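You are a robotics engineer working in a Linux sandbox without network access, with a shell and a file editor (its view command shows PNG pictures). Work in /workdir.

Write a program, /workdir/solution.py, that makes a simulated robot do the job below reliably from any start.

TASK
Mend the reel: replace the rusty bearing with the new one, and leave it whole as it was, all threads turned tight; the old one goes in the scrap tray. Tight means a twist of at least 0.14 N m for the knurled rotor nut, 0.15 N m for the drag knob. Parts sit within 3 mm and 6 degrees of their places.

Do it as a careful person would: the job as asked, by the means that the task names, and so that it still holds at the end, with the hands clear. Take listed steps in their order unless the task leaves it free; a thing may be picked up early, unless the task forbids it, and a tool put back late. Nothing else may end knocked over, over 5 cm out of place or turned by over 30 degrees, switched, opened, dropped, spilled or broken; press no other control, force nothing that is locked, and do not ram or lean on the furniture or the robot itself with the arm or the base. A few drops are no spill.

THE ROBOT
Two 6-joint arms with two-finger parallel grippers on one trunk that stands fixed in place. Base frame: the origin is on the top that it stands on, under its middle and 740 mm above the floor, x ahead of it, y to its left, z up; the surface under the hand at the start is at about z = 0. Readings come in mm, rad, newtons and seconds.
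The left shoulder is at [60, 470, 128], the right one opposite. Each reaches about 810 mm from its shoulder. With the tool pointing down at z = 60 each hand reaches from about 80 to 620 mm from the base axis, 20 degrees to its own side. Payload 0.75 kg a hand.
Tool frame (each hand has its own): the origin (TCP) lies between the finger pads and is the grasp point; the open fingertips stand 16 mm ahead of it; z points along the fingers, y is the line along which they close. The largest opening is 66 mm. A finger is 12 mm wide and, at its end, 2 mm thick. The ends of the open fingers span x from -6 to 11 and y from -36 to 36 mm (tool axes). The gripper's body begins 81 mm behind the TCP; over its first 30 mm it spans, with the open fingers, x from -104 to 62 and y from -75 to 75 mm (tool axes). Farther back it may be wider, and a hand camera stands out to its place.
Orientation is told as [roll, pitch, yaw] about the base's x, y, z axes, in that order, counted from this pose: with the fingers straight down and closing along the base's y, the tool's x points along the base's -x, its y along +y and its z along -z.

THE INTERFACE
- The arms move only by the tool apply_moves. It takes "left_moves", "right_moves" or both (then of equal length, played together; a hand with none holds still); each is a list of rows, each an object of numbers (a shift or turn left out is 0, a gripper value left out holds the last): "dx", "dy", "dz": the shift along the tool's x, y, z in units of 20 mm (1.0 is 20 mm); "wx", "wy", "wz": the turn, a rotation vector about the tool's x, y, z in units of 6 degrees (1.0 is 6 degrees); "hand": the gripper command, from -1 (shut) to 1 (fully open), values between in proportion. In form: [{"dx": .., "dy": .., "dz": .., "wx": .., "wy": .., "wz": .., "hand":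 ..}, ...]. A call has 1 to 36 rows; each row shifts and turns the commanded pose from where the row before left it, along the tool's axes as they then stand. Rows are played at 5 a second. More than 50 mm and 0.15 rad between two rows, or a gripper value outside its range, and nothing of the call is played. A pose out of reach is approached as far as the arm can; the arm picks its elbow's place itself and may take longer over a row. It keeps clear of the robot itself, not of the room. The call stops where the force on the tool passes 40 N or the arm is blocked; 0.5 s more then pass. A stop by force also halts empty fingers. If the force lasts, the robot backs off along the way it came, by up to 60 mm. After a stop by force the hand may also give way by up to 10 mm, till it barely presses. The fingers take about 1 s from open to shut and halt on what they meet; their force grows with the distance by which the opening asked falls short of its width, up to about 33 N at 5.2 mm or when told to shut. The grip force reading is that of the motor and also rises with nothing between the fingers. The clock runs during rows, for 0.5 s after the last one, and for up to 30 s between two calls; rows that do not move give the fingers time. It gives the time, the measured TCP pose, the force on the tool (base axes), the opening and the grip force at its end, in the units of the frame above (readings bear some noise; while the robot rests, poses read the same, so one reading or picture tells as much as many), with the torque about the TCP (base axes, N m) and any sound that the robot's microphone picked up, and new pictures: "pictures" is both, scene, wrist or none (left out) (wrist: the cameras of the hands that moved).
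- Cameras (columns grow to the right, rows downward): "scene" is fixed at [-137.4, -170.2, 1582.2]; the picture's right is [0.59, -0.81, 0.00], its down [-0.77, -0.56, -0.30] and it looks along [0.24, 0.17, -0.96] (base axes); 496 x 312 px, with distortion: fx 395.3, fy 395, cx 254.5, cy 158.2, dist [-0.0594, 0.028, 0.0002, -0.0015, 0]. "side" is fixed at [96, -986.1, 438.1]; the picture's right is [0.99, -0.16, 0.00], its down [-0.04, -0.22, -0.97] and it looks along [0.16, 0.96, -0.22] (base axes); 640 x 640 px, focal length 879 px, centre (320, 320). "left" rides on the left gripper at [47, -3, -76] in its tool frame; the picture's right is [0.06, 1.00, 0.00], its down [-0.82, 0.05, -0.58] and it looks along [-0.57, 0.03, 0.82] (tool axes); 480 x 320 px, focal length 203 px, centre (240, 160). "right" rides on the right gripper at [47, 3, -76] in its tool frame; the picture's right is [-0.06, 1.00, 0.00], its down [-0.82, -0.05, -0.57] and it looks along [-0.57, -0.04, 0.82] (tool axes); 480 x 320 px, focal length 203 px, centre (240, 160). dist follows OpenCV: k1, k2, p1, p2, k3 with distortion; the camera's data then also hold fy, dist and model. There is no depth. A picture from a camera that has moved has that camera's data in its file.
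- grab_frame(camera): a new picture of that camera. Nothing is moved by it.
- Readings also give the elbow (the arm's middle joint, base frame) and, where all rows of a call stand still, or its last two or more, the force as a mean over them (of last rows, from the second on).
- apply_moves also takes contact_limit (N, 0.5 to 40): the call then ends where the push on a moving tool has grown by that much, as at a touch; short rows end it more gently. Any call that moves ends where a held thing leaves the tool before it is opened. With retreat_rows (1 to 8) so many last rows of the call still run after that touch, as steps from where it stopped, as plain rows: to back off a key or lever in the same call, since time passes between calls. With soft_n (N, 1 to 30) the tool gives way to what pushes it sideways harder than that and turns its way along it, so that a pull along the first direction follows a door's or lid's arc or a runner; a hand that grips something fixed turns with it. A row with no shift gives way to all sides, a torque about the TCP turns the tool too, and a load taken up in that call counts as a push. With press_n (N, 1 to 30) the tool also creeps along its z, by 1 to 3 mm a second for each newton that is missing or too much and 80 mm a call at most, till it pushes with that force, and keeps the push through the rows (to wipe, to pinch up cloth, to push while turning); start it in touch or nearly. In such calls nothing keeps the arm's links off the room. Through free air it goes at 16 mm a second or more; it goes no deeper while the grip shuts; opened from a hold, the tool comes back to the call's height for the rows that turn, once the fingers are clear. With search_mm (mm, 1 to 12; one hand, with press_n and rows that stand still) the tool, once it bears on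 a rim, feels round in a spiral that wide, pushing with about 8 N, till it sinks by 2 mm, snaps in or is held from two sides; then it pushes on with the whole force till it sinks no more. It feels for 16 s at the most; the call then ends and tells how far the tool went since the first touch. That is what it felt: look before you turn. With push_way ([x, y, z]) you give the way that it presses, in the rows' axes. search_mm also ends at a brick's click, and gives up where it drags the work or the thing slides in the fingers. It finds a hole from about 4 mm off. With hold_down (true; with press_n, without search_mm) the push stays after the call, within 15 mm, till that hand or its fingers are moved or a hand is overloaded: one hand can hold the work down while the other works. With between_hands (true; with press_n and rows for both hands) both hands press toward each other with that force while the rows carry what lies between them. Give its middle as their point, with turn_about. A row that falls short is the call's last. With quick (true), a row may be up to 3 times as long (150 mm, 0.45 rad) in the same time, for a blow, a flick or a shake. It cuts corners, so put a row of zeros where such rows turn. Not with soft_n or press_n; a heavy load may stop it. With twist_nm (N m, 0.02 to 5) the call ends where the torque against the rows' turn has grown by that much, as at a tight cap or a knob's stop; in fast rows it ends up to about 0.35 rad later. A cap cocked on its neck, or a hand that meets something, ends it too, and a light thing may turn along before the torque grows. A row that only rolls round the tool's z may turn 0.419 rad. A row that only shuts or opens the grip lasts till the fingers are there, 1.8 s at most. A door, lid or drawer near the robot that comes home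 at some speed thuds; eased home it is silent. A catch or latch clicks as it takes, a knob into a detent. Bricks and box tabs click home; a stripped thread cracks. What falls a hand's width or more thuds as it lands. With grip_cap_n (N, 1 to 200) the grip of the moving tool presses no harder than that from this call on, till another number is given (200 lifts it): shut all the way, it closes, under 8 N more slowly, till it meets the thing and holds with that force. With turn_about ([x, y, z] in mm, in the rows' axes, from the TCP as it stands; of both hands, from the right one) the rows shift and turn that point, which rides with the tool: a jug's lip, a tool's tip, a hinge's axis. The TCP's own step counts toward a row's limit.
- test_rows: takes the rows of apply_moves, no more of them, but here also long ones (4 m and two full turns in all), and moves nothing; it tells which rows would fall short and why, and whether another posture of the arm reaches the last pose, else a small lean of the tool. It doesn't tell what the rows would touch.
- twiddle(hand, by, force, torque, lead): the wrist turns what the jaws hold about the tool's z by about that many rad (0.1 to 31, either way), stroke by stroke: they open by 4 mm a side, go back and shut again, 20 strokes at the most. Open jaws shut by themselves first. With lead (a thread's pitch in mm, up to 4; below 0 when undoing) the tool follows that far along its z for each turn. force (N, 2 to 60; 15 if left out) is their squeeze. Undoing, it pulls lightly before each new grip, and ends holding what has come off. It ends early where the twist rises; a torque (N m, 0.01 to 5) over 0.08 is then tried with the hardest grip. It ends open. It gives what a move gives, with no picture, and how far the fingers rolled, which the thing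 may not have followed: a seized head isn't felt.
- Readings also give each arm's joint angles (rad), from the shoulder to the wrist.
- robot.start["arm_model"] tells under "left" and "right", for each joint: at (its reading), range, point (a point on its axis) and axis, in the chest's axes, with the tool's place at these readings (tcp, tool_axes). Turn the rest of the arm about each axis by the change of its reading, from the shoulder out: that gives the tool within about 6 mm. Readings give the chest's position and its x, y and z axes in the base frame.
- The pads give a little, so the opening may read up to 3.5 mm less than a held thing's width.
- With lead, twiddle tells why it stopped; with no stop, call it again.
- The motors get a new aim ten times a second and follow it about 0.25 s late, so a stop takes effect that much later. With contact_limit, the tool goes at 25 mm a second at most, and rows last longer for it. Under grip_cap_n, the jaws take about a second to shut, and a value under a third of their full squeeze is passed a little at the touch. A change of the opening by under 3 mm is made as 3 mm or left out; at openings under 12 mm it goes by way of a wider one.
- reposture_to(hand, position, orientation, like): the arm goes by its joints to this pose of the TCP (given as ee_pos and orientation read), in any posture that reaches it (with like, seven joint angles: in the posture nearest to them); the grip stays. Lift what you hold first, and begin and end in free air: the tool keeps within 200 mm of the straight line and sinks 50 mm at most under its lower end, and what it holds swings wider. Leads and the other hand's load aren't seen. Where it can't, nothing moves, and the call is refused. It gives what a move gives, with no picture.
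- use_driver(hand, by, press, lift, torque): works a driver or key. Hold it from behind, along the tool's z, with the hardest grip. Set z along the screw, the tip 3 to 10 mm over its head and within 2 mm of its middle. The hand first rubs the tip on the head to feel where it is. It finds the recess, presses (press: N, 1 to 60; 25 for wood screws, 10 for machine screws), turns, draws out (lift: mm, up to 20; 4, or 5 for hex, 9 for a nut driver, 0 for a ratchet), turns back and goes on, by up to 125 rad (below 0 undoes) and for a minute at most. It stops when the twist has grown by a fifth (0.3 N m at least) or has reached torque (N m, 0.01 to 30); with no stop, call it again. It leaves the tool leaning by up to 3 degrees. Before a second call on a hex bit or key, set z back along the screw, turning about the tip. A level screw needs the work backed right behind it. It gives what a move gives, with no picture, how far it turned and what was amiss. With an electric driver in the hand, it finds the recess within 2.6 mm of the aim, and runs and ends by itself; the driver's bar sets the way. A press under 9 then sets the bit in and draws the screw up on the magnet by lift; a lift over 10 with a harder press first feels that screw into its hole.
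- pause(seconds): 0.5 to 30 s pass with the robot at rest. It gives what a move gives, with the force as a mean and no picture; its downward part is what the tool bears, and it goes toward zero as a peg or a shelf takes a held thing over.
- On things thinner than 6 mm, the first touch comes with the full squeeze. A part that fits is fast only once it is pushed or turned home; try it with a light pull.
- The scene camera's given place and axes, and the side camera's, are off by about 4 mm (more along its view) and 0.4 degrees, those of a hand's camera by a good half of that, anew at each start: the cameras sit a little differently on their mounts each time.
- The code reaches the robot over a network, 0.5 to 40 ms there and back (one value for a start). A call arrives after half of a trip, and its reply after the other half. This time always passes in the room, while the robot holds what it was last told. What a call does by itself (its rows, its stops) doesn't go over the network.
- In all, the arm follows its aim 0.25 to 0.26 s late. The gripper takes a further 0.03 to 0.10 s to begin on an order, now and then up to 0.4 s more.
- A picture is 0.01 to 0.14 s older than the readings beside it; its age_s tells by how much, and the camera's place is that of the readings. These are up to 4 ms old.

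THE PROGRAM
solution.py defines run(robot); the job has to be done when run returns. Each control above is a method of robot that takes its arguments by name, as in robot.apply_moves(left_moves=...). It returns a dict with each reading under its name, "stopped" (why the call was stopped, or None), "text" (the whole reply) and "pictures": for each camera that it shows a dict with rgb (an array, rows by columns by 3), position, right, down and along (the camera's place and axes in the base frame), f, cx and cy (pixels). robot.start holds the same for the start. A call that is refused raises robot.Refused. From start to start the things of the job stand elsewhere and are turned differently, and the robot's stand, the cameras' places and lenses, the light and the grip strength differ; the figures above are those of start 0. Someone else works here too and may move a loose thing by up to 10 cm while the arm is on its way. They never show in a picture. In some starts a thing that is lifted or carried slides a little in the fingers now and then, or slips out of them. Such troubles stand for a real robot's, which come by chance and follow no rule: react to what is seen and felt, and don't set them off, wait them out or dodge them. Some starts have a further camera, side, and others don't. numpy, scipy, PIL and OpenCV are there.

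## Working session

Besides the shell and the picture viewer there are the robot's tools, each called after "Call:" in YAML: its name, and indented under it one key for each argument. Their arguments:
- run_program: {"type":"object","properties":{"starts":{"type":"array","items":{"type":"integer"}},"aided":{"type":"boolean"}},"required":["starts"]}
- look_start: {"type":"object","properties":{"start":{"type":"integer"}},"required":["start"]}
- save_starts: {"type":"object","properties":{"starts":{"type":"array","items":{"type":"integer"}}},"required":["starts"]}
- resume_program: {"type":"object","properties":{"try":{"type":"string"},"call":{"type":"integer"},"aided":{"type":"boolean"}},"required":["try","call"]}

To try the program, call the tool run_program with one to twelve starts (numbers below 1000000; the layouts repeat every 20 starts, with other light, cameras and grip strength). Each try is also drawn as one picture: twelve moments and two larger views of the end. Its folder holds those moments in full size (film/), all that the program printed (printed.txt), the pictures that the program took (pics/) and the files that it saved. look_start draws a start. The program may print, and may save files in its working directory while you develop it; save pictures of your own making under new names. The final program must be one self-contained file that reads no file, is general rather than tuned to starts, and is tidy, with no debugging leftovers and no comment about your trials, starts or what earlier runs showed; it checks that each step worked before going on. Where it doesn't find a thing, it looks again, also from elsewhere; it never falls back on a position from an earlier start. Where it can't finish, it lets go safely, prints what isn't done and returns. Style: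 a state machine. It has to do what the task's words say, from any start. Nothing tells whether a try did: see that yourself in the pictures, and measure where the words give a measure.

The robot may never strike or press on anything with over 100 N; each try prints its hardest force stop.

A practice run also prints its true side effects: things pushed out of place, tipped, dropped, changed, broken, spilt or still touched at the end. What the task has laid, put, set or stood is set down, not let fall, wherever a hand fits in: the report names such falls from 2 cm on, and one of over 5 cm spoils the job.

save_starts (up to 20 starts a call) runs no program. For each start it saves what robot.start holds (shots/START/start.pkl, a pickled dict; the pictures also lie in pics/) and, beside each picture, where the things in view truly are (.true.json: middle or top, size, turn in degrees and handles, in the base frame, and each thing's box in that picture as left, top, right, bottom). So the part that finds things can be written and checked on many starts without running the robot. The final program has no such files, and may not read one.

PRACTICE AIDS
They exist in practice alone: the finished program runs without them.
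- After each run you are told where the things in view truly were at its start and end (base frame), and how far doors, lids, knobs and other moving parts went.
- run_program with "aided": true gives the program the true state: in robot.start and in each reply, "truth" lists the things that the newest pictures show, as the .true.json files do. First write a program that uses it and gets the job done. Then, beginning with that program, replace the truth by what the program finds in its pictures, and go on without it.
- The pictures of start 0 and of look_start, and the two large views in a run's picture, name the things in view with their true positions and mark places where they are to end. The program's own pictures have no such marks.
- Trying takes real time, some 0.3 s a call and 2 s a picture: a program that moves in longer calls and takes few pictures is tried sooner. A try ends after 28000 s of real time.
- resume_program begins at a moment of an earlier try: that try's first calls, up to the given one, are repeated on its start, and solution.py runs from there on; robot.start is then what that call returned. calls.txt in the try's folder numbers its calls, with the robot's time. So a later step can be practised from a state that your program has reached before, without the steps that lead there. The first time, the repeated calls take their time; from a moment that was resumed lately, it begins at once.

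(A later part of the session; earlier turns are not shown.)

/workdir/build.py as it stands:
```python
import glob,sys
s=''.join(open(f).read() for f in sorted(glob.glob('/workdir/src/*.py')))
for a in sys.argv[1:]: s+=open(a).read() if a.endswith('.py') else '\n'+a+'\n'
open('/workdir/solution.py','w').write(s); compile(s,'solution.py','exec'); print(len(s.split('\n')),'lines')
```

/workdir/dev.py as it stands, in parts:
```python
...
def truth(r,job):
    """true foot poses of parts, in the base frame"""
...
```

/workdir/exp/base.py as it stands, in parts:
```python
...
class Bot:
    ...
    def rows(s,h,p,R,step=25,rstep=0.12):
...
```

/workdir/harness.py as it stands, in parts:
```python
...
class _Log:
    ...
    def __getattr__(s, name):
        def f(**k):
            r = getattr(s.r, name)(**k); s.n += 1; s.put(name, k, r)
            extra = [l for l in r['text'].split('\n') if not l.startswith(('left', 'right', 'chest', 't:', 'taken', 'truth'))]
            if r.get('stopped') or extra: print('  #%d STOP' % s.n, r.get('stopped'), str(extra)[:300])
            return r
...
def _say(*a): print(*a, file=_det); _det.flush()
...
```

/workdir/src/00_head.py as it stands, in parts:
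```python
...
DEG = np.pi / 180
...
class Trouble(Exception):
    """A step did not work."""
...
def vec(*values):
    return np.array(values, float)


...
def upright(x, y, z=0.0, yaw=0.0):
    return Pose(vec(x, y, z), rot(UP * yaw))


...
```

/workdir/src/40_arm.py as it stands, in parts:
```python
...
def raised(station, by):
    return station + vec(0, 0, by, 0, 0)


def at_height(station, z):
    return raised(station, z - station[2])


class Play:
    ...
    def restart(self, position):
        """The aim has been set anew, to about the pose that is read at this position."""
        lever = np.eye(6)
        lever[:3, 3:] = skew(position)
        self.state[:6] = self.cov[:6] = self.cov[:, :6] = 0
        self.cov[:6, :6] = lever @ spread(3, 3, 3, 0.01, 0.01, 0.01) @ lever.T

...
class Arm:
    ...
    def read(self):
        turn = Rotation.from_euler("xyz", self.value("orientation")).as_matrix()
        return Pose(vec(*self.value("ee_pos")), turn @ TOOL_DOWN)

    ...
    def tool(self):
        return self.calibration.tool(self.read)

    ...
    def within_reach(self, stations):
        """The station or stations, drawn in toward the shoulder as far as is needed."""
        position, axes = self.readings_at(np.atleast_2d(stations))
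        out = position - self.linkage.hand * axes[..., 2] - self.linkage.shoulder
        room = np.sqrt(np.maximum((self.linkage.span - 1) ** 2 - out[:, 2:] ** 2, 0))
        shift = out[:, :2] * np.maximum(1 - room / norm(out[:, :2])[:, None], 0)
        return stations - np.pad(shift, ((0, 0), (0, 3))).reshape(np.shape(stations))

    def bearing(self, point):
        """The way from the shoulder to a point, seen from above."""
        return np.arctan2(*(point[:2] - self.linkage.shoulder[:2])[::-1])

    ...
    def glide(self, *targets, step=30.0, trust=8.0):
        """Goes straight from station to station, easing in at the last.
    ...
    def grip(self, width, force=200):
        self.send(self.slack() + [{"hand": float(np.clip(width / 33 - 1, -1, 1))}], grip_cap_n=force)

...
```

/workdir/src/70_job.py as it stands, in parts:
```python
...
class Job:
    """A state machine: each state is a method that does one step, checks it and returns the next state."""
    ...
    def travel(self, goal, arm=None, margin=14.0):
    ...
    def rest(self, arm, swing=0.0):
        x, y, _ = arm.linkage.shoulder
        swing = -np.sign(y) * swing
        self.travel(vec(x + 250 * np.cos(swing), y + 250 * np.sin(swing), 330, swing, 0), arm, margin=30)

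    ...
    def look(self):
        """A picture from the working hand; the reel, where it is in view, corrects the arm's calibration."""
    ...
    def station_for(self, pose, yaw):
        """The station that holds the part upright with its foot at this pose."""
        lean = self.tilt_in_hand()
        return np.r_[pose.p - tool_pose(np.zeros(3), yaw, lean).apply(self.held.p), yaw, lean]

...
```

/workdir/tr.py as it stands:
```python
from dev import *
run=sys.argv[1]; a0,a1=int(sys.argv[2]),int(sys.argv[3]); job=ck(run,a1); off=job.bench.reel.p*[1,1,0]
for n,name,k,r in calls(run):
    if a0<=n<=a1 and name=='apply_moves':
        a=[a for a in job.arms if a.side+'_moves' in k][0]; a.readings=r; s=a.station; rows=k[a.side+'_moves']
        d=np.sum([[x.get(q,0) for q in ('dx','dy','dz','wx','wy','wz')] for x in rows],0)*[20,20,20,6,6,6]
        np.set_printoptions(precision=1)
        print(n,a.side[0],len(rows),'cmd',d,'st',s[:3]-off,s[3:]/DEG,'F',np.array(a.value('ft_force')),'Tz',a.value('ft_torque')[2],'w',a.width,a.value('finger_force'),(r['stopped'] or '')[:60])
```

Call:
run_program:
  starts: [0,1,2,3,4,5]
  aided: true

```text
start 0: the program ran to its end; ended at 1039 s after 786 calls; force stops 0; side effects: none; picture: runs/018_start0/film.png
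truly, at the start (base frame, mm): new bearing middle [173.0, -117.0, 8.0], turned -44.0 degrees; reel rotor middle [300.0, 84.0, 120.0], turned -90.0 degrees; loaded spool middle [300.0, 100.0, 149.0], turned -90.0 degrees; drag pack middle [300.0, 100.0, 178.0], turned -90.0 degrees; drag knob middle [300.0, 100.0, 198.0], turned -90.0 degrees; scrap tray inside top [369.0, -74.0, 4.0], turned 19.0 degrees; scrap tray middle [369.0, -74.0, 15.0], turned 19.0 degrees
truly, at the end (base frame, mm): new bearing middle [300.0, 100.0, 103.0], turned -105.0 degrees; reel rotor middle [300.0, 84.0, 120.0], turned -89.0 degrees; loaded spool middle [300.0, 101.0, 149.0], turned -91.0 degrees; drag pack middle [299.0, 101.0, 178.0], turned -91.0 degrees; drag knob middle [300.0, 100.0, 198.0], turned 52.0 degrees; rusty bearing middle [371.0, -73.0, 12.0], turned -3.0 degrees; scrap tray inside top [369.0, -73.0, 4.0], turned 19.0 degrees; leaflet middle [543.0, 396.0, 133.0], turned -79.0 degrees
  #604 STOP stopped in row 17 (left hand): the torque grew by the amount asked; the commanded pose is now the measured one ['stopped in row 17 (left hand): the torque grew by the amount asked; the commanded pose is now the measured one']
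  #776 STOP stopped in row 18 (left hand): the torque grew by the amount asked; the commanded pose is now the measured one ['stopped in row 18 (left hand): the torque grew by the amount asked; the commanded pose is now the measured one']
The reel is whole again, with the new bearing in it and the rusty one in the tray.
calls 786 t 1039.1

start 1: the program ran to its end; ended at 426 s after 266 calls; force stops 0; side effects: none; picture: runs/018_start1/film.png
truly, at the start (base frame, mm): new bearing middle [157.0, -1.0, 8.0], turned 50.0 degrees; reel rotor middle [200.0, 84.0, 120.0], turned -90.0 degrees; loaded spool middle [200.0, 100.0, 149.0], turned -90.0 degrees; drag pack middle [200.0, 100.0, 178.0], turned -90.0 degrees; drag knob middle [200.0, 100.0, 198.0], turned -90.0 degrees; scrap tray inside top [270.0, -110.0, 4.0], turned -69.0 degrees; leaflet middle [369.0, 416.0, 133.0], turned -74.0 degrees
truly, at the end (base frame, mm): new bearing middle [157.0, -1.0, 8.0], turned 50.0 degrees; reel rotor middle [200.0, 84.0, 120.0], turned -90.0 degrees; loaded spool middle [175.0, 249.0, 23.0], turned -90.0 degrees; drag pack middle [78.0, 186.0, 6.0], turned -90.0 degrees; knurled rotor nut middle [30.0, 157.0, 18.0], turned 15.0 degrees; drag knob middle [254.0, 232.0, 14.0], turned 68.0 degrees; scrap tray inside top [270.0, -110.0, 4.0], turned -69.0 degrees; leaflet middle [369.0, 416.0, 133.0], turned -74.0 degrees
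  #253 STOP stopped in row 1 (left hand): the held thing left the tool; the commanded pose is now the measured one ['stopped in row 1 (left hand): the held thing left the tool; the commanded pose is now the measured one']
lift_off: the left arm was stopped in row 1 (left hand): the held thing left the tool; the commanded pose is now the measured one
Not done: the rusty bearing is not in the tray; the new bearing is not at its place; the rotor is not at its place; the rotor nut is not at its place and tight; the spool is not at its place; the drag pack is not at its place; the drag knob is not at its place and tight
calls 266 t 425.6

start 2: the program ran to its end; ended at 1016 s after 752 calls; force stops 0; side effects: none; picture: runs/018_start2/film.png
truly, at the start (base frame, mm): new bearing middle [269.0, -193.0, 8.0], turned -108.0 degrees; reel rotor middle [250.0, 134.0, 120.0], turned -90.0 degrees; loaded spool middle [250.0, 150.0, 149.0], turned -90.0 degrees; drag pack middle [250.0, 150.0, 178.0], turned -90.0 degrees; drag knob middle [250.0, 150.0, 198.0], turned -90.0 degrees; scrap tray inside top [139.0, 27.0, 4.0], turned -152.0 degrees; leaflet middle [468.0, 448.0, 133.0], turned -77.0 degrees
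truly, at the end (base frame, mm): new bearing middle [250.0, 150.0, 103.0], turned -109.0 degrees; reel rotor middle [250.0, 134.0, 120.0], turned -89.0 degrees; loaded spool middle [250.0, 149.0, 149.0], turned -89.0 degrees; drag pack middle [250.0, 149.0, 178.0], turned -90.0 degrees; drag knob middle [250.0, 150.0, 198.0], turned 56.0 degrees; rusty bearing middle [140.0, 27.0, 12.0], turned -124.0 degrees; scrap tray inside top [139.0, 27.0, 4.0], turned -152.0 degrees; leaflet middle [468.0, 448.0, 133.0], turned -77.0 degrees
  #574 STOP stopped in row 17 (left hand): the torque grew by the amount asked; the commanded pose is now the measured one ['stopped in row 17 (left hand): the torque grew by the amount asked; the commanded pose is now the measured one']
  #743 STOP stopped in row 18 (left hand): the torque grew by the amount asked; the commanded pose is now the measured one ['stopped in row 18 (left hand): the torque grew by the amount asked; the commanded pose is now the measured one']
The reel is whole again, with the new bearing in it and the rusty one in the tray.
calls 752 t 1015.5

start 3: the program ran to its end; ended at 1073 s after 810 calls; force stops 0; side effects: none; picture: runs/018_start3/film.png
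truly, at the start (base frame, mm): new bearing middle [92.0, -132.0, 8.0], turned -61.0 degrees; reel rotor middle [200.0, 84.0, 120.0], turned -90.0 degrees; loaded spool middle [200.0, 100.0, 149.0], turned -90.0 degrees; drag pack middle [200.0, 100.0, 178.0], turned -90.0 degrees; drag knob middle [200.0, 100.0, 198.0], turned -90.0 degrees; scrap tray inside top [222.0, -184.0, 4.0], turned -90.0 degrees; leaflet middle [464.0, 304.0, 133.0], turned -85.0 degrees; scrap tray middle [222.0, -184.0, 15.0], turned -90.0 degrees
truly, at the end (base frame, mm): new bearing middle [200.0, 100.0, 103.0], turned -135.0 degrees; reel rotor middle [201.0, 84.0, 120.0], turned -87.0 degrees; loaded spool middle [200.0, 99.0, 149.0], turned -90.0 degrees; drag pack middle [200.0, 100.0, 178.0], turned -100.0 degrees; drag knob middle [200.0, 100.0, 198.0], turned 75.0 degrees; rusty bearing middle [224.0, -184.0, 12.0], turned -138.0 degrees; scrap tray inside top [222.0, -184.0, 4.0], turned -90.0 degrees; leaflet middle [464.0, 304.0, 133.0], turned -85.0 degrees; scrap tray middle [222.0, -184.0, 15.0], turned -90.0 degrees
  #622 STOP stopped in row 16 (left hand): the torque grew by the amount asked; the commanded pose is now the measured one ['stopped in row 16 (left hand): the torque grew by the amount asked; the commanded pose is now the measured one']
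  #799 STOP stopped in row 17 (left hand): the torque grew by the amount asked; the commanded pose is now the measured one ['stopped in row 17 (left hand): the torque grew by the amount asked; the commanded pose is now the measured one']
The reel is whole again, with the new bearing in it and the rusty one in the tray.
calls 810 t 1073.0

start 4: the program ran to its end; ended at 600 s after 411 calls; force stops 0; side effects: none; picture: runs/018_start4/film.png
truly, at the start (base frame, mm): new bearing middle [193.0, 7.0, 8.0], turned 31.0 degrees; reel rotor middle [150.0, 84.0, 120.0], turned -90.0 degrees; loaded spool middle [150.0, 100.0, 149.0], turned -90.0 degrees; drag pack middle [150.0, 100.0, 178.0], turned -90.0 degrees; drag knob middle [150.0, 100.0, 198.0], turned -90.0 degrees; scrap tray inside top [120.0, -144.0, 4.0], turned -112.0 degrees; leaflet middle [313.0, 376.0, 133.0], turned -93.0 degrees
truly, at the end (base frame, mm): new bearing middle [193.0, 7.0, 8.0], turned 31.0 degrees; reel rotor middle [373.0, 48.0, 30.0], turned -90.0 degrees; loaded spool middle [149.0, 303.0, 23.0], turned -94.0 degrees; drag pack middle [23.0, 193.0, 6.0], turned -90.0 degrees; knurled rotor nut middle [22.0, 256.0, 18.0], turned 15.0 degrees; drag knob middle [87.0, 270.0, 14.0], turned 75.0 degrees; rusty bearing middle [309.0, -12.0, 8.0], turned -59.0 degrees; scrap tray inside top [120.0, -144.0, 4.0], turned -112.0 degrees; leaflet middle [313.0, 376.0, 133.0], turned -93.0 degrees
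pick_up: the right camera does not make out the reel
pick_up: the right camera does not make out the reel
pick_up: the right camera does not make out the reel
pick_up: the right camera does not make out the reel
pick_up: the right camera does not make out the reel
pick_up: the right camera does not make out the reel
pick_up: the right camera does not make out the reel
pick_up: the right camera does not make out the reel
pick_up: the right camera does not make out the reel
pick_up: the right camera does not make out the reel
pick_up: the right camera does not make out the reel
Not done: the rusty bearing is not in the tray; the new bearing is not at its place; the rotor is not at its place; the rotor nut is not at its place and tight; the spool is not at its place; the drag pack is not at its place; the drag knob is not at its place and tight
calls 411 t 600.5

start 5: the program ran to its end; ended at 1051 s after 818 calls; force stops 1, the hardest at 40 N; side effects: none; picture: runs/018_start5/film.png
truly, at the start (base frame, mm): new bearing middle [123.0, -35.0, 8.0], turned 79.0 degrees; reel rotor middle [250.0, 84.0, 120.0], turned -90.0 degrees; loaded spool middle [250.0, 100.0, 149.0], turned -90.0 degrees; drag pack middle [250.0, 100.0, 178.0], turned -90.0 degrees; drag knob middle [250.0, 100.0, 198.0], turned -90.0 degrees; scrap tray inside top [293.0, -236.0, 4.0], turned 4.0 degrees; scrap tray middle [293.0, -236.0, 15.0], turned 4.0 degrees; leaflet middle [415.0, 388.0, 133.0], turned -111.0 degrees
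truly, at the end (base frame, mm): new bearing middle [250.0, 100.0, 103.0], turned 74.0 degrees; reel rotor middle [250.0, 84.0, 120.0], turned -91.0 degrees; loaded spool middle [250.0, 99.0, 149.0], turned -90.0 degrees; drag pack middle [251.0, 100.0, 178.0], turned -91.0 degrees; drag knob middle [250.0, 100.0, 198.0], turned 56.0 degrees; rusty bearing middle [294.0, -237.0, 12.0], turned -28.0 degrees; scrap tray inside top [293.0, -236.0, 4.0], turned 4.0 degrees; leaflet middle [415.0, 388.0, 133.0], turned -111.0 degrees; scrap tray middle [293.0, -236.0, 15.0], turned 4.0 degrees
o far: 1, the hardest at 40 N']
  #782 STOP None ['stops so far: 1, the hardest at 40 N']
  #783 STOP None ['stops so far: 1, the hardest at 40 N']
  #784 STOP None ['stops so far: 1, the hardest at 40 N']
  #785 STOP None ['stops so far: 1, the hardest at 40 N']
  #786 STOP None ['stops so far: 1, the hardest at 40 N']
  #787 STOP None ['stops so far: 1, the hardest at 40 N']
  #788 STOP None ['stops so far: 1, the hardest at 40 N']
  #789 STOP None ['stops so far: 1, the hardest at 40 N']
  #790 STOP None ['stops so far: 1, the hardest at 40 N']
  #791 STOP None ['stops so far: 1, the hardest at 40 N']
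  #792 STOP None ['stops so far: 1, the hardest at 40 N']
  #793 STOP None ['stops so far: 1, the hardest at 40 N']
  #794 STOP None ['stops so far: 1, the hardest at 40 N']
  #795 STOP None ['stops so far: 1, the hardest at 40 N']
  #796 STOP None ['stops so far: 1, the hardest at 40 N']
  #797 STOP None ['stops so far: 1, the hardest at 40 N']
  #798 STOP None ['stops so far: 1, the hardest at 40 N']
  #799 STOP None ['stops so far: 1, the hardest at 40 N']
  #800 STOP None ['stops so far: 1, the hardest at 40 N']
  #801 STOP None ['stops so far: 1, the hardest at 40 N']
  #802 STOP None ['stops so far: 1, the hardest at 40 N']
  #803 STOP None ['stops so far: 1, the hardest at 40 N']
  #804 STOP None ['stops so far: 1, the hardest at 40 N']
  #805 STOP None ['stops so far: 1, the hardest at 40 N']
  #806 STOP None ['stops so far: 1, the hardest at 40 N']
  #807 STOP None ['stops so far: 1, the hardest at 40 N']
  #808 STOP stopped in row 17 (left hand): the torque grew by the amount asked; the commanded pose is now the measured one ['stops so far: 1, the hardest at 40 N', 'stopped in row 17 (left hand): the torque grew by the amount asked; the commanded pose is now the measured one']
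  #809 STOP None ['stops so far: 1, the hardest at 40 N']
  #810 STOP None ['stops so far: 1, the hardest at 40 N']
  #811 STOP None ['stops so far: 1, the hardest at 40 N']
  #812 STOP None ['stops so far: 1, the hardest at 40 N']
  #813 STOP None ['stops so far: 1, the hardest at 40 N']
  #814 STOP None ['stops so far: 1, the hardest at 40 N']
  #815 STOP None ['stops so far: 1, the hardest at 40 N']
  #816 STOP None ['stops so far: 1, the hardest at 40 N']
  #817 STOP None ['stops so far: 1, the hardest at 40 N']
  #818 STOP None ['stops so far: 1, the hardest at 40 N']
The reel is whole again, with the new bearing in it and the rusty one in the tray.
calls 818 t 1051.4
```

```bash
cd /workdir; python - <<'E'
h=open('harness.py').read()
h=h.replace("'taken', 'truth'))]","'taken', 'truth', 'stop'))]").replace("if r.get('stopped') or extra: print('  #%d STOP' % s.n, r.get('stopped'), str(extra)[:300])","if r.get('stopped') or extra: _say('  #%d STOP' % s.n, (r.get('stopped') or '')[:90], str(extra)[:200])")
open('harness.py','w').write(h)
E
tail -22 runs/018_start1/detail.txt | cut -c1-200; python tr.py 018_start1 240 256; grep -n -B12 -A25 TROUBLE runs/018_start5/detail.txt | cut -c1-200; grep -m1 -B14 TROUBLE runs/018_start4/detail.txt | cut -c1-200; grep -h -E "tight" runs/018_*/detail.txt | grep -v tighten | cut -c1-300
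```

```text
  #224 held rotor nut sup 0.95 n 69 [-0.3 -0.1 -2.8] [-0.2  1.  -0. ] ('held', array([ 1.7,  0.1, 45. ]), np.float64(3.6))
  #232 down [-0.4  0.  -2.  -0.   0.  -1.4] | st [-169.9   54.6   43.1] [0.4 3.3] F [ 0.3  4.3 19.5] Tz 0.0 w 26.1 33.5
  #236 reel sup 0.82 n 63 [ 0.3 -0.2  0.1] [-0. -0.  0.] 
  #236 rotor nut sup 0.91 n 75 [-0.3  0.3  0.1] [ 0.1 -0.  -0. ] 
#236 t=372 choose rotor nut
#236 t=372 reach_round rotor
  #240 reel sup 0.85 n 157 [ 0.  0. -0.] [ 0. -0. -0.] 
  #240 rotor sup 0.75 n 111 [-0.4  0.5  0.8] [ 0.8 -0.2 -0.4] 
#249 t=387 lift_off rotor
  #253 TROUBLE the left arm was stopped in row 1 (left hand): the held thing left the tool; the commanded pose is now the measured one
#253 t=391 recover rotor
#256 t=396 choose rotor
#256 t=396 search rotor
  #257 reel sup 0.89 n 163 [-0.  0. -0.] [0. 0. 0.] 
  #257 search sup 0.53 n 55 [21.3 14.5 -0.1] [ -0.    0.  -16.9] 
  #259 reel sup 0.87 n 128 [-0. -0. -0.] [-0.  0. -0.] 
  #259 search sup 0.45 n 65 [ 84.6 -15.6   0. ] [ 0. -0.  5.] 
  #261 reel sup 0.87 n 160 [0. 0. 0.] [-0. -0. -0.] 
  #261 search sup 0.48 n 71 [96.8 -5.  -0.2] [-0.   0.  -2.4] 
  #263 reel sup 0.85 n 83 [ 0.  0. -0.] [-0.  0.  0.] 
  #263 search sup 0.53 n 76 [-199.1 -135.7    0.1] [-0.  -0.  24.8] 
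#263 t=417 give_up rotor
240 l 1 cmd [0. 0. 0. 0. 0. 0.] st [  0.9   0.3 224.5] [ 0.5 -0.3] F [-2.   5.2 -2.1] Tz 0.04 w 66.0 0.0 
241 l 11 cmd [ 4.7 -2.  86.6 -0.7  0.1  1.1] st [  1.3   1.1 142.7] [0.7 0.1] F [ 0.3 -2.1  3. ] Tz 0.01 w 66.0 0.0 
242 l 1 cmd [ 0.  -0.   0.  -0.   0.   0.3] st [  1.3   0.7 140.9] [0.4 0.1] F [ 0.1 -2.1  2.5] Tz 0.0 w 66.0 0.1 
243 l 1 cmd [-1.9 -3.2 -5.8  0.7 -0.3 -0.1] st [  1.2   0.5 142.3] [ 0.4 -0. ] F [-2.9  4.2 -2.4] Tz 0.03 w 66.0 0.0 
244 l 1 cmd [ 1.9  2.5 11.3 -0.5  0.3  0.1] st [  1.3   0.3 137.7] [0.1 0.1] F [ 0.2 -1.2  2.5] Tz -0.01 w 66.0 0.2 
245 l 1 cmd [ 0.2 -0.3  5.  -0.1  0.   0. ] st [  1.8  -0.6 132.6] [0.1 0. ] F [ 0.6 -1.7  1.6] Tz 0.0 w 66.0 0.1 
246 l 1 cmd [ 0.4 -0.   4.8 -0.   0.  -0.2] st [  1.8  -0.4 127.4] [0.1 0. ] F [ 0.7 -1.   1.6] Tz 0.0 w 66.0 0.1 
247 l 1 cmd [ 0.5 -0.2  4.8 -0.   0.  -0.1] st [  1.7  -0.5 123. ] [0.1 0. ] F [ 0.  -2.3  2.4] Tz -0.04 w 66.0 0.0 
248 l 1 cmd [ 0.3 -0.1  4.9 -0.   0.  -0. ] st [  1.7  -0.2 118.5] [0.6 0. ] F [ 0.6 -0.5  2.7] Tz -0.04 w 66.0 0.0 
249 l 2 cmd [-1.9 -1.3 -9.8  1.2 -0.4 -0.3] st [  1.7  -0.2 117.8] [0.6 0. ] F [ 0.7 -0.7 -0.2] Tz -0.01 w 55.2 33.6 
250 l 1 cmd [ -1.4  -0.9 -16.3   1.2  -0.6  -0.1] st [  0.9  -0.  123. ] [ 0.7 -0.3] F [-0.7  0.6 -4.8] Tz -0.01 w 55.2 32.5 
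251 l 1 cmd [-0.4  0.3 -8.7  0.2 -0.1 -0.1] st [  1.2  -0.8 131.9] [ 0.7 -0.1] F [-0.3 -0.8 -3.4] Tz -0.01 w 55.2 32.6 
252 l 1 cmd [-1.4  1.  -7.9  0.  -0.  -0.3] st [  1.8  -0.5 140.1] [0.7 0.1] F [ 0.1 -0.1 -3.2] Tz -0.03 w 56.1 0.0 
253 l 1 cmd [-0.3  0.3 -7.6 -0.1  0.  -0.1] st [  1.9  -0.1 146.6] [0.7 0.1] F [ 1.9 -1.4  1.1] Tz 0.0 w 11.7 32.9 stopped in row 1 (left hand): the held thing left the tool; 
254 l 2 cmd [-1.  -0.6 -8.2  1.3 -0.5  0.1] st [  1.8  -0.1 146.6] [0.7 0.1] F [ -1.   -0.3 -11.2] Tz -0.04 w 11.7 33.2 
255 l 2 cmd [ 0.1 -0.  -0.   0.   0.   0. ] st [  1.6  -0.6 146.7] [0.9 0. ] F [ 0.6 -3.6 -0.4] Tz 0.02 w 65.4 0.1 
256 l 10 cmd [ -3.5   2.7 -89.7   0.8  -0.6  -0.7] st [  1.1   0.6 233.8] [0.1 0.6] F [-0.4  0.2 -3.5] Tz -0.01 w 65.4 0.0 
206-  #692 reel sup 0.86 n 206 [ 0.  0. -0.] [-0. -0. -0.] 
207-  #692 drag pack sup 0.85 n 73 [ 0.4 -0.3 -0.8] [-0.5  0.7  0. ] 
208-#692 t=878 choose drag pack
209-#692 t=878 pick_up drag knob
210-  #692 grasp left [133.1 202.7  18.   -0.    0. ] 16.11297017064075 | st [ -0.2   0.4 224.2] [-0.2 -0.1] F [-2.8  4.9 -2.9] Tz 0.01 w 47.9 0.2
211-  #695 drag knob sup 0.70 n 50 [ 1.2  0.5 -0. ] [ 0.  -0.1 -0. ] 
212-  #697 drag knob sup 0.72 n 51 [ 0.1  0.1 -0.2] [ 0.  -0.1 -0. ] 
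213-  #709 held drag knob sup 0.82 n 47 [-0.8 -0.  -0.3] [0.  1.2 0. ] ('held', array([ 0.2, -0. , 17.9]), np.float64(1.0))
214-#709 t=896 deliver drag knob
215-#709 t=896 slide_on drag knob
216-  #711 reel sup 0.84 n 134 [ 0.  0. -0.] [-0.  0. -0.] 
217-  #711 held drag knob sup 0.74 n 39 [-0.9  0.   1. ] [ 0.   1.5 -0. ] ('held', array([ 1.1, -0. , 16.8]), np.float64(2.5))
218:  #718 TROUBLE the left arm was stopped in row 1 (left hand): the force on the tool passed its limit at 40 N (the readings are from after the stop); the commanded pose is now the measured one
219-#718 t=906 recover drag knob
220-#724 t=910 put_down drag knob
221-  #726 held drag knob sup 0.80 n 45 [ 0.1 -0.  -1.2] [ 0.1 -1.4  0. ] ('held', array([ 1.1, -0.1, 18. ]), np.float64(1.2))
222-  #735 down [ 0.1 -1.8 -0.9 -0.  -0.  -0. ] | st [-114.7   94.2   17.2] [-0.3  1.2] F [ 0.   5.3 24.8] Tz 0.07 w 38.8 33.2
223-  #739 drag knob sup 0.72 n 51 [ 0.2 -0.1  0.3] [ 0. -0.  0.] 
224-#739 t=928 choose drag knob
225-#739 t=928 pick_up drag knob
226-  #739 grasp left [133.  201.2  18.3  -0.    0. ] 16.157811503714633 | st [-113.6   95.6   83.3] [-0.1  1.1] F [-0.9 -0.3 -3.1] Tz 0.03 w 54.7 0.1
227-  #742 reel sup 0.80 n 57 [ 0.  -0.1 -0.1] [0. 0. 0.] 
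228-  #742 drag knob sup 0.77 n 55 [-0.1 -0.5  0. ] [ 0.  -0.1  0. ] 
229-  #744 drag knob sup 0.69 n 49 [-0.2  0.3 -0.3] [ 0.  -0.1 -0. ] 
230-  #758 held drag knob sup 0.82 n 46 [-0.3  0.1 -0.4] [-0.   1.1 -0. ] ('held', array([-0.9,  0. , 18.3]), np.float64(0.9))
231-#758 t=945 deliver drag knob
232-#758 t=945 slide_on drag knob
233-  #760 reel sup 0.84 n 133 [0. 0. 0.] [-0.  0. -0.] 
234-  #760 held drag knob sup 0.75 n 42 [0.2 0.  1. ] [ 0.1 -0.5 -0. ] ('held', array([-1.1,  0.1, 17.2]), np.float64(0.4))
235-  #772 slide 0 [0.2 0.3 5.4] | st [ -1.    0.3 206.7] [-0.4  0.3] F [-0.6  1.8 16. ] Tz -0.01 w 38.4 32.6
236-#772 t=958 screw_on drag knob
237-  #774 screw 0 False 5.9999962688034145 | st [  1.2   0.1 206.1] [-211.6   -0.1] F [-6.5 11.3  3.8] Tz 0.06 w 38.1 32.3
238-  #780 screw 1 False 5.411605671246662 | st [  0.8  -0.  206.5] [-211.9   -0.3] F [ 3.  -3.4 -0.1] Tz 0.03 w 38.8 15.7
239-  #784 screw 2 False 4.579437756457196 | st [  0.8   0.  207. ] [-211.5   -0.2] F [ 1.8 -1.4 -2. ] Tz 0.01 w 38.4 16.1
240-  #788 screw 3 False 3.749618878103462 | st [  0.3   0.5 207.2] [-211.8   -0.1] F [-1.5 -0.1 -2.5] Tz 0.1 w 38.8 12.9
241-  #793 screw 4 False 2.9215432546705813 | st [  1.   -0.  203.8] [-211.5   -0. ] F [ 0.3 -1.5 -4.4] Tz 0.07 w 39.1 12.3
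242-  #799 screw 5 False 2.091393637222126 | st [  0.9   0.2 204.4] [-211.5    0.1] F [-0.3 -1.  -1.5] Tz 0.03 w 38.8 15.9
243-  #803 screw 6 False 1.2614076707046422 | st [  0.6   0.2 204.8] [-211.8    0.1] F [-0.3 -1.2  0.9] Tz 0.03 w 39.1 15.8
  #293 reel sup 0.95 n 165 [-0.  0. -0.] [-0. -0.  0.] 
  #293 rusty bearing sup 0.69 n 71 [-0.5  0.1  2.5] [-0.  -0.1  0. ] 
#299 t=436 lift_off rusty bearing
  #316 reel sup 0.94 n 120 [0. 0. 0.] [ 0. -0.  0.] 
  #316 held rusty bearing sup 0.87 n 72 [-0.6  0.2 -0.2] [-0.1 -0.8  0. ] ('held', array([ 2.6, -0.1, 23.1]), np.float64(-0.5))
#316 t=448 deliver rusty bearing
#316 t=448 put_down rusty bearing
  #318 held rusty bearing sup 0.87 n 73 [ 0.4  0.3 -0.7] [ 0.3 -0.3 -0. ] ('held', array([ 2.1, -0.1, 23.8]), np.float64(-0.9))
  #326 down [ 0.4 -0.2 -1.6 -0.  -0.   0.5] | st [ 159.8 -111.7   22.2] [30.1 -0.9] F [ 2.2 -2.4 14.9] Tz 0.01 w 27.0 32.6
  #330 rusty bearing sup 0.86 n 88 [ 0.5  0.3 -1.4] [ 0.1 -0.  -0. ] 
#330 t=466 choose rusty bearing
#330 t=466 pick_up rusty bearing
  #330 grasp right [308.7 -17.9  22.1   1.    0. ] 17.78200567508749 | st [ 159.7 -110.9   88.7] [29.9 -0.8] F [-0.9  0.6 -3.1] Tz -0.02 w 44.0 0.0
  #334 reel sup 0.92 n 66 [  1.3 -10.7   1.1] [-0.1  0.2 -3.2] 
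  #336 TROUBLE the right camera does not make out the reel
  #616 tight [0.26, 0.24, 0.29, 0.24, 0.3, 0.26, 0.35] 0.516511068159403 | st [ -0.6   0.2 158.8] [-8.1 -0.2] F [-0.8 -0.9 -1.9] Tz 0.35 w 26.5 26.4
  #781 tight [0.46, 0.49] 0.03555712376964948 | st [ -1.    0.1 201.9] [-1.   1.2] F [-3.   2.9  0.4] Tz 0.49 w 38.4 26.0
  #584 tight [0.28, 0.24, 0.28, 0.28, 0.32] 0.5235911860131068 | st [  1.8   0.2 159.8] [-5.6 -0.2] F [-4.2  1.  -8.1] Tz 0.32 w 26.2 26.2
  #748 tight [0.34, 0.4] 0.023363830025687093 | st [  0.1   0.3 202.7] [-1.2  0.5] F [ 0.8 -4.2 -0.1] Tz 0.4 w 39.0 26.3
  #635 tight [0.16, 0.26, 0.25, 0.25, 0.31, 0.34] 0.5069744821134066 | st [ -1.5   0.2 160.3] [-6.9 -0.5] F [-1.8  0.7 -0.9] Tz 0.34 w 26.3 26.6
  #806 tight [0.22, 0.39] 0.010805654965224676 | st [ -0.5   0.3 201.4] [-0.3 -0. ] F [-0.4  1.5 -0.1] Tz 0.39 w 38.2 25.3
  #599 tight [0.25, 0.24, 0.3, 0.37] 0.5173403980668212 | st [  0.3  -0.  159.7] [-3.9 -0. ] F [-4.6  3.8  0.4] Tz 0.37 w 26.2 25.8
  #814 tight [0.29, 0.31, 0.39] 0.017328374081756692 | st [ -0.5   0.4 202.8] [-2.1  0.1] F [ 1.7 -3.6  3.6] Tz 0.39 w 39.1 25.6
```

```bash
cd /workdir; python tr.py 018_start5 710 724; grep -h -E " (down|slide) " runs/018_*/detail.txt | cut -c1-170 | awk '{print}' | sed 's/  */ /g' | head -70
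```

```text
710 l 15 cmd [-126.4  -90.2 -158.2   -1.9   -0.9   -1.1] st [  0.9   0.4 227.1] [0. 1.] F [-2.8  5.  -2.6] Tz -0.02 w 38.8 33.1 
711 l 1 cmd [0. 0. 0. 0. 0. 0.] st [  1.    0.3 227.3] [0. 1.] F [-1.7  4.3 -2.4] Tz 0.01 w 38.8 33.0 
712 l 1 cmd [ 4.2  2.3 -4.3  1.6 -2.4 -0. ] st [  0.   -0.2 221.1] [0.1 2.3] F [ 3.5 -5.9  0.9] Tz -0.01 w 38.8 33.1 
713 l 1 cmd [ 0.   0.1  3.2 -0.  -0.   0. ] st [  0.2  -0.4 219.8] [0.1 2.6] F [ 2.2 -4.6  1. ] Tz 0.02 w 38.8 32.8 
714 l 1 cmd [ 0.1 -2.5 17.9 -1.8  1.   0.2] st [  0.2  -0.5 214.7] [0.1 2.4] F [ 0.7 -0.8  3.1] Tz -0.02 w 38.8 33.2 
715 l 1 cmd [ 0.2  0.   2.7 -0.   0.   0. ] st [  0.1  -0.7 211.8] [0.1 2.4] F [ 0.1 -0.5  2.3] Tz 0.01 w 38.8 33.3 
716 l 1 cmd [  0.7   3.1 -12.7   1.8  -1.   -0.1] st [  0.1  -0.5 209.8] [0.1 2.6] F [ 3.2 -6.7  2.4] Tz -0.01 w 38.8 33.4 
717 l 1 cmd [-0.5  0.6  2.6  0.2  0.3  0.1] st [  0.   -0.9 208.5] [0.  2.7] F [ 2.4 -5.2  1. ] Tz 0.0 w 38.8 32.2 
718 l 1 cmd [-0.1  0.3  2.9 -0.   0.   0.1] st [  0.4   0.4 208.5] [0.3 2.4] F [-0.3  0.  -0.6] Tz -0.03 w 38.8 33.2 stopped in row 1 (left hand): the force on the tool passed i
719 l 2 cmd [ 1.5  1.  -7.2  1.  -0.5  0.2] st [  0.1   0.1 208.6] [0.1 2.7] F [ 2.8 -3.   0.8] Tz -0.03 w 38.8 32.9 
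720 l 1 cmd [-0.8 -0.5 -7.3  0.2 -0.1 -0.1] st [ -0.2   0.7 212.9] [0.  2.6] F [ 0.9  1.2 -3.6] Tz 0.02 w 38.8 33.2 
721 l 1 cmd [-0.6 -0.4 -4.7  0.1 -0.1 -0.1] st [ -0.3   0.3 218. ] [0.  2.7] F [-0.1  0.7 -2.1] Tz 0.0 w 38.8 33.4 
722 l 1 cmd [-0.6 -1.7  3.6 -1.   0.5  0. ] st [ -0.5   0.1 222.7] [0.1 2.6] F [-1.2  3.8 -4. ] Tz -0.01 w 38.8 33.1 
723 l 1 cmd [-0.4 -0.1 -4.1 -0.1  0.  -0.1] st [ -0.6   0.3 225.3] [0.  2.6] F [-2.1  3.7 -3.6] Tz -0.02 w 38.8 33.4 
724 l 1 cmd [-0.4  0.4 -8.6 -0.1  0.  -0.1] st [ -0.8   0.7 234.1] [0.1 2.6] F [-1.5  2.6 -3.2] Tz 0.01 w 38.8 33.2 
 #86 down [ 0.7 -0.4 -0.8 0. 0. -1.6] | st [ 55.5 126.7 18.3] [-0.6 1.5] F [-2.3 2.3 19.5] Tz 0.06 w 38.2 33.0
 #117 down [ 0.4 -1.2 -1.4 -0. -0. 0. ] | st [ -6.6 142. 17.9] [0.1 1.2] F [-2.9 2.6 19.1] Tz 0.01 w 30.9 33.2
 #158 down [ 1. -0.4 -1.3 -0. -0. 0. ] | st [-115.5 110.8 43.4] [-0.1 -0.1] F [-2.3 5. 21.9] Tz 0.07 w 57.5 34.0
 #240 down [ 0.9 -0.4 -0.1 0. 0. -1.7] | st [119.3 110.8 41.5] [0.2 1.1] F [-1.4 1.6 15.2] Tz 0.07 w 26.0 32.4
 #282 down [-0.7 -0.5 -0.1 -0. -0. 0. ] | st [-133.3 -0.3 27.3] [-0.2 -0.3] F [-0.7 -0.3 18.2] Tz -0.02 w 55.2 32.9
 #324 down [-0. -0.9 -0.4 -0. 0. 0.8] | st [-197.4 -95.2 23.6] [44.8 -1.5] F [-0.1 2.3 14.9] Tz 0.01 w 26.9 33.3
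 #367 down [ 0.7 0.7 0.7 0. 0. -2.9] | st [ 70.9 -170.7 26.5] [78.5 -1.2] F [ 0.7 1.7 16.1] Tz -0.02 w 26.7 33.2
 #394 down [ 0.4 1.3 -0.4 0. -0. 2.4] | st [-197. -93.1 24.9] [45. 2.6] F [-0.2 -0.7 17.6] Tz -0.02 w 26.2 32.8
 #458 slide 0 [ 0.8 -0.4 -1.6] | st [ 2.2 -0.2 115.4] [-0.2 2.2] F [ 1.5 -0.6 18. ] Tz 0.01 w 26.2 32.9
 #519 slide 0 [ 0.3 -0.6 -0.5] | st [ 1.2 -0.4 117.3] [-0.3 0. ] F [-1.1 0.8 19.1] Tz 0.03 w 55.2 32.8
 #571 slide 0 [ 0.1 -0.2 6.3] | st [ 0.5 0.1 167.8] [-0. 1.6] F [-1. -1.6 15.4] Tz -0.02 w 26.0 33.5
 #672 slide 0 [ 0.2 -0.5 -0.2] | st [ 2.7 0.1 169.9] [-0.2 0.8] F [ 0. -1.7 16.8] Tz 0.0 w 57.5 33.2
 #709 slide 0 [ 0.7 -0.2 -0.6] | st [ 0.9 -0.1 190.7] [-0.3 1.5] F [-0.5 -1.4 17.6] Tz -0.03 w 30.9 33.3
 #744 slide 0 [-0.6 0.1 4.9] | st [ -1.3 0.4 207.4] [-0.3 2.4] F [-1.6 -1.2 17.2] Tz 0.0 w 38.2 33.3
 #83 down [ 0.2 -0.1 -1. 0. 0. -1.4] | st [ 52.4 134. 16.4] [0.5 1.5] F [-3.2 2. 27.7] Tz 0.13 w 38.4 31.5
 #115 down [-0.5 -0.8 -2.3 -0. 0. -0. ] | st [-120.2 85.8 18.3] [0.3 1. ] F [-1.9 4.7 19.9] Tz -0.04 w 30.9 33.4
 #152 down [ 1.1 -0.2 -1.6 -0. -0. -0. ] | st [-23.8 149.7 42.7] [0.4 0.4] F [-2.1 5.3 21.7] Tz 0.01 w 57.6 33.0
 #232 down [-0.4 0. -2. -0. 0. -1.4] | st [-169.9 54.6 43.1] [0.4 3.3] F [ 0.3 4.3 19.5] Tz 0.0 w 26.1 33.5
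 #85 down [ 0.2 -0.2 -0.5 0. 0. -1.6] | st [ 47.2 131.7 16.6] [-0.1 1.2] F [-5. 3. 27.9] Tz 0.03 w 38.1 32.2
 #115 down [ 1.6 -0.8 -1.6 -0. -0. 0. ] | st [-13.8 147.1 18.2] [ 0.3 -1.9] F [-4. 5.7 20.8] Tz 0.05 w 31.0 32.7
 #152 down [ 0.6 -1.4 -1.9 -0. -0. 0. ] | st [-126.6 98.9 41.5] [ 0. -2.2] F [-0.7 7.1 21.6] Tz 0.0 w 57.6 33.2
 #232 down [-0.3 -0.2 -0.5 -0. -0. -1.6] | st [-175.4 4.8 40.9] [ 0.1 -0.1] F [-2. 6.6 19.8] Tz 0.02 w 26.2 32.5
 #278 down [ 2.3 -0.8 -0.7 -0. -0. -0. ] | st [ 34.2 226.5 27.4] [ 0.1 -0.2] F [-5.2 2.3 25.4] Tz -0.01 w 55.0 32.5
 #322 down [-0.5 -0.7 2.2 -0. -0. -1.1] | st [-108.1 -123.6 28.2] [-33.3 -1.9] F [-1.1 1.3 17.1] Tz 0.04 w 26.9 32.6
 #359 down [ 0.9 1.5 -1.2 0. 0. -1.6] | st [ 16.3 -152.1 20.3] [44.8 2.2] F [-0.6 -0.6 15.2] Tz 0.06 w 26.6 32.8
 #426 slide 0 [ 0.4 0. -1.3] | st [ 0.9 -0. 117. ] [-0.2 2.8] F [-0.1 4. 20.6] Tz -0.03 w 26.2 33.1
 #489 slide 0 [-0. 0. 0.6] | st [ 1.1 0.1 118.2] [0.1 0.3] F [-0.7 3.9 15.8] Tz -0.02 w 55.4 32.6
 #541 slide 0 [ 0.2 -0. 5.7] | st [ 0.2 0.3 163.5] [-0. 0.4] F [ 0. 1.9 16.4] Tz 0.01 w 26.2 32.7
 #641 slide 0 [ 0.2 -0.4 -0. ] | st [ 2.3 -0.3 169.8] [0. 0.5] F [-0.5 0.3 16.4] Tz -0.02 w 57.6 32.7
 #677 slide 0 [ 0.7 -0.5 -1.2] | st [ 0.5 -0.3 190.4] [0.2 2. ] F [ 0.8 0.5 19.8] Tz -0.01 w 30.7 33.3
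 #710 slide 0 [-0.3 0.2 4.4] | st [ 0.5 0.3 207.1] [-0. -1.6] F [-1.8 -0.9 18. ] Tz -0.03 w 38.4 32.4
 #92 down [ 0.6 -1.3 -1.7 -0. -0. -1.4] | st [ 4.7 140. 16.9] [0.2 1.3] F [-4.3 4.3 24.5] Tz -0.01 w 38.5 32.2
 #131 down [ 0.7 -0.4 -1.3 -0. -0. -0. ] | st [ 71.8 124.8 19. ] [0.1 0.9] F [-1.4 2.7 19.7] Tz 0.05 w 31.0 32.7
 #172 down [-0.3 -2.2 -0.7 -0. -0. 0. ] | st [-120.2 107.4 43.5] [ 0.3 -0.3] F [-0.4 6.8 20.1] Tz -0.03 w 57.6 33.4
 #254 down [-0.3 -0.3 0.1 -0. -0. -1.4] | st [-59.2 156.8 39.9] [-0. 1.2] F [-0.9 4.9 18.1] Tz 0.08 w 25.9 32.1
 #299 down [ 1.6 -1.3 -2.2 -0. -0. -0.1] | st [ 56.3 219.3 27. ] [-0.3 0.5] F [-3.7 4.3 23.6] Tz 0.03 w 55.4 32.8
 #345 down [ 0.4 -2.3 -1.2 -0. -0. -0.8] | st [ -72. -100.4 21.9] [-45. -1.3] F [ 0.1 -3. 11.4] Tz 0.01 w 27.0 33.2
 #383 down [ 0.5 1.1 0.5 0. -0. -1.6] | st [ 25.5 -283. 31.9] [27. 0.1] F [-2.2 -1.3 18.2] Tz 0.02 w 25.9 32.7
 #411 down [ 0.3 0.4 0.5 0. 0. -0.8] | st [-72.2 -98. 22.7] [-45. 1.1] F [-0.6 -1.8 14.3] Tz -0.05 w 26.3 33.1
 #468 slide 0 [ 0.3 -0.3 -1.8] | st [ 0.8 -0.1 122.3] [0. 2.2] F [-1.1 5.6 20.3] Tz -0.02 w 26.3 33.1
 #536 slide 0 [-0.5 -0.3 -0.9] | st [ 1. -0.1 117.2] [-0.1 -0.4] F [-3.1 2.8 20.1] Tz -0.02 w 55.4 32.8
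 #587 slide 0 [-0.4 -0.1 5.9] | st [ -0.8 0.1 164.3] [0.1 0.4] F [-1.5 1.9 17.4] Tz -0.01 w 25.9 32.9
 #690 slide 0 [ 0. -1.4 -0.2] | st [ 1.8 -0.5 168.8] [0. 0.5] F [-0.8 -0.3 18.5] Tz -0.01 w 57.6 33.5
 #730 slide 0 [-0. -0.7 -1.2] | st [ 1.1 -0.7 190.7] [0.1 1.2] F [-2. 2.4 18.3] Tz 0.06 w 30.2 33.0
 #765 slide 0 [0.2 0.1 5. ] | st [ 0.5 0.2 205.7] [-0.2 -0.8] F [-0.7 5.8 20.6] Tz 0.0 w 38.9 33.5
 #88 down [-1.8 -1.1 -1.9 -0. 0. -1.3] | st [-61. 172. 16.4] [ -0.1 -22.8] F [-0.5 4.3 32.9] Tz -0.19 w 38.1 32.3
 #118 down [-0.2 -0.1 -1.6 -0. 0. -0. ] | st [-128. 93.5 19. ] [-0.6 1.5] F [-0.1 5.7 20.7] Tz 0.03 w 31.1 32.8
 #160 down [ 0.3 -0.4 -0.3 -0. -0. 0. ] | st [ 0.2 204.7 46.1] [0.1 0.3] F [-3.6 4.7 20.4] Tz 0.06 w 57.4 32.0
 #240 down [-0.8 -0.6 -1.8 -0. -0. -1.3] | st [-129.5 156.7 37.2] [-0.2 -0.7] F [ 0.3 8.3 22. ] Tz -0.01 w 26.3 33.0
 #286 down [ 0. -1. -2. -0. -0. 0.] | st [223.8 -34.2 26.2] [ 0.1 -0.2] F [ 1.3 -2.9 13.8] Tz 0.02 w 55.1 32.2
 #326 down [ 0.4 -0.2 -1.6 -0. -0. 0.5] | st [ 159.8 -111.7 22.2] [30.1 -0.9] F [ 2.2 -2.4 14.9] Tz 0.01 w 27.0 32.6
 #85 down [ 0.4 -0.2 -1. -0. -0. -1.5] | st [-115.9 95.7 19.4] [-0.1 1.2] F [-0.9 6.3 24.9] Tz 0.04 w 38.8 32.7
 #118 down [-0.7 -1.2 1.1 -0. -0. -0. ] | st [-178.2 15.2 19.8] [-0.3 1.3] F [-0.3 4.8 18.8] Tz -0.02 w 30.9 32.9
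 #155 down [ 1.3 -1. -0.4 -0. -0. 0. ] | st [-49.9 158.4 44. ] [-0. 0.3] F [-1.9 5.7 21.8] Tz -0.02 w 57.5 32.6
 #234 down [-0.2 0.3 0.7 -0. -0. -1.5] | st [-179.9 80.3 39. ] [-0.3 -0.1] F [ 0.6 6.1 20.2] Tz 0.02 w 26.2 32.5
 #277 down [ 0.4 -1.2 0.3 -0. 0. -0. ] | st [-160.9 174.1 28.4] [-0.3 -0. ] F [-1.1 5.3 23.5] Tz -0.08 w 55.4 33.2
 #324 down [ 0.4 -1.3 0.3 -0. 0. 0.8] | st [ -18.6 -110.4 24.7] [44.7 -1.7] F [-2.2 5.6 5.2] Tz -0.03 w 26.9 32.8
 #367 down [ 0.6 0.3 -2. 0. 0. -2.9] | st [ 44.7 -335.4 28. ] [62.1 -1.4] F [-3.9 -5.3 15.6] Tz 0.02 w 26.9 33.0
 #438 slide 0 [ 0.6 -0.2 -1.2] | st [ -0.2 -0. 117.8] [0.1 2.6] F [ 0.5 2.6 16.8] Tz 0.0 w 26.2 32.9
 #502 slide 0 [-0.6 -0.6 0. ] | st [ 0.3 -0.2 117.1] [-0.2 0.5] F [-3. 2.5 18.2] Tz 0.02 w 55.1 32.5
 #555 slide 0 [-0.3 -0. 6.2] | st [ 0.1 0.4 164.6] [-0.2 0.6] F [ 1.6 -0.2 16.2] Tz 0.02 w 26.2 33.0
 #649 slide 0 [ 0.7 -0.8 -1. ] | st [ 1.3 -0.4 170.1] [ 0. -1.9] F [-0.6 0.8 17.4] Tz -0.03 w 57.5 32.9
 #689 slide 0 [ 0.9 -0.1 -1. ] | st [ 1.7 0.1 192.1] [-0.1 2. ] F [ 0.8 -1.1 17.8] Tz 0.02 w 30.9 32.4
 #735 down [ 0.1 -1.8 -0.9 -0. -0. -0. ] | st [-114.7 94.2 17.2] [-0.3 1.2] F [ 0. 5.3 24.8] Tz 0.07 w 38.8 33.2
 #772 slide 0 [0.2 0.3 5.4] | st [ -1. 0.3 206.7] [-0.4 0.3] F [-0.6 1.8 16. ] Tz -0.01 w 38.4 32.6
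```

```bash
cd /workdir; cat > exp/h1.py <<'E'
_rng=np.random.default_rng(int(_time.time()*1000)%100000)
def _true(job,name):
    N={'rotor':'reel rotor','spool':'loaded spool','rotor nut':'knurled rotor nut'}.get(name,name)
    return job.robot.truth.get(N)
def _drop(job,spot,yaw,place):
    a=job.arm; part=job.part; L=job.robot
    send=a.send
    def s2(rows,**o):
        i=int(_rng.integers(1,len(rows)-2)); rows=[dict(r) for r in rows[:i+3]]; rows[i]['hand']=(a.width+4)/33-1
        del a.send; send(rows,**o); a.robot.apply_moves(**{a.side+'_moves':[{'dz':0.}]*5})
        raise Trouble('x')
    # keep aim consistent
    aim0=a.aim; a.send=s2
    try: job.travel(raised(job.station_for(spot,yaw),45))
    except Trouble: pass
    a.readings=L.apply_moves(**{a.side+'_moves':[{'wz':1.},{'wz':1.},{'wz':-1.},{'wz':-1.}]*3},twist_nm=.02)
    a.aim=a.read; a.play.restart(a.aim.p)
    last=(a.tool@job.held).p; job.held=None; part.place='lost'; a.grip(66)
    a.glide(at_height(a.station,240))
    for turn in (0,60,-60):
        job.travel(a.within_reach(vec(*last[:2],240,a.bearing(last)+turn*DEG,0))); job.look()
    job.rest(a); L.grab_frame(camera='scene')
    t=_true(job,part.name); _say('DROP',L.n,part.name,last,t and {k:t[k] for k in ('centre','yaw','tilt','n')})
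    c=vec(*t['centre']); part.pose=upright(*c[:2]); part.place='table'
    if c[2]>60: raise SystemExit
    for z,turn in ((150,0),(100,40)):
        try: job.travel(a.within_reach(vec(*c[:2],z,a.bearing(c)+turn*DEG,0))); job.look()
        except Trouble: pass
    if part is job.bench.old: job.choose=None
Job.set_down=_drop
E
python build.py harness.py exp/h1.py
```

```text
1684 lines
```

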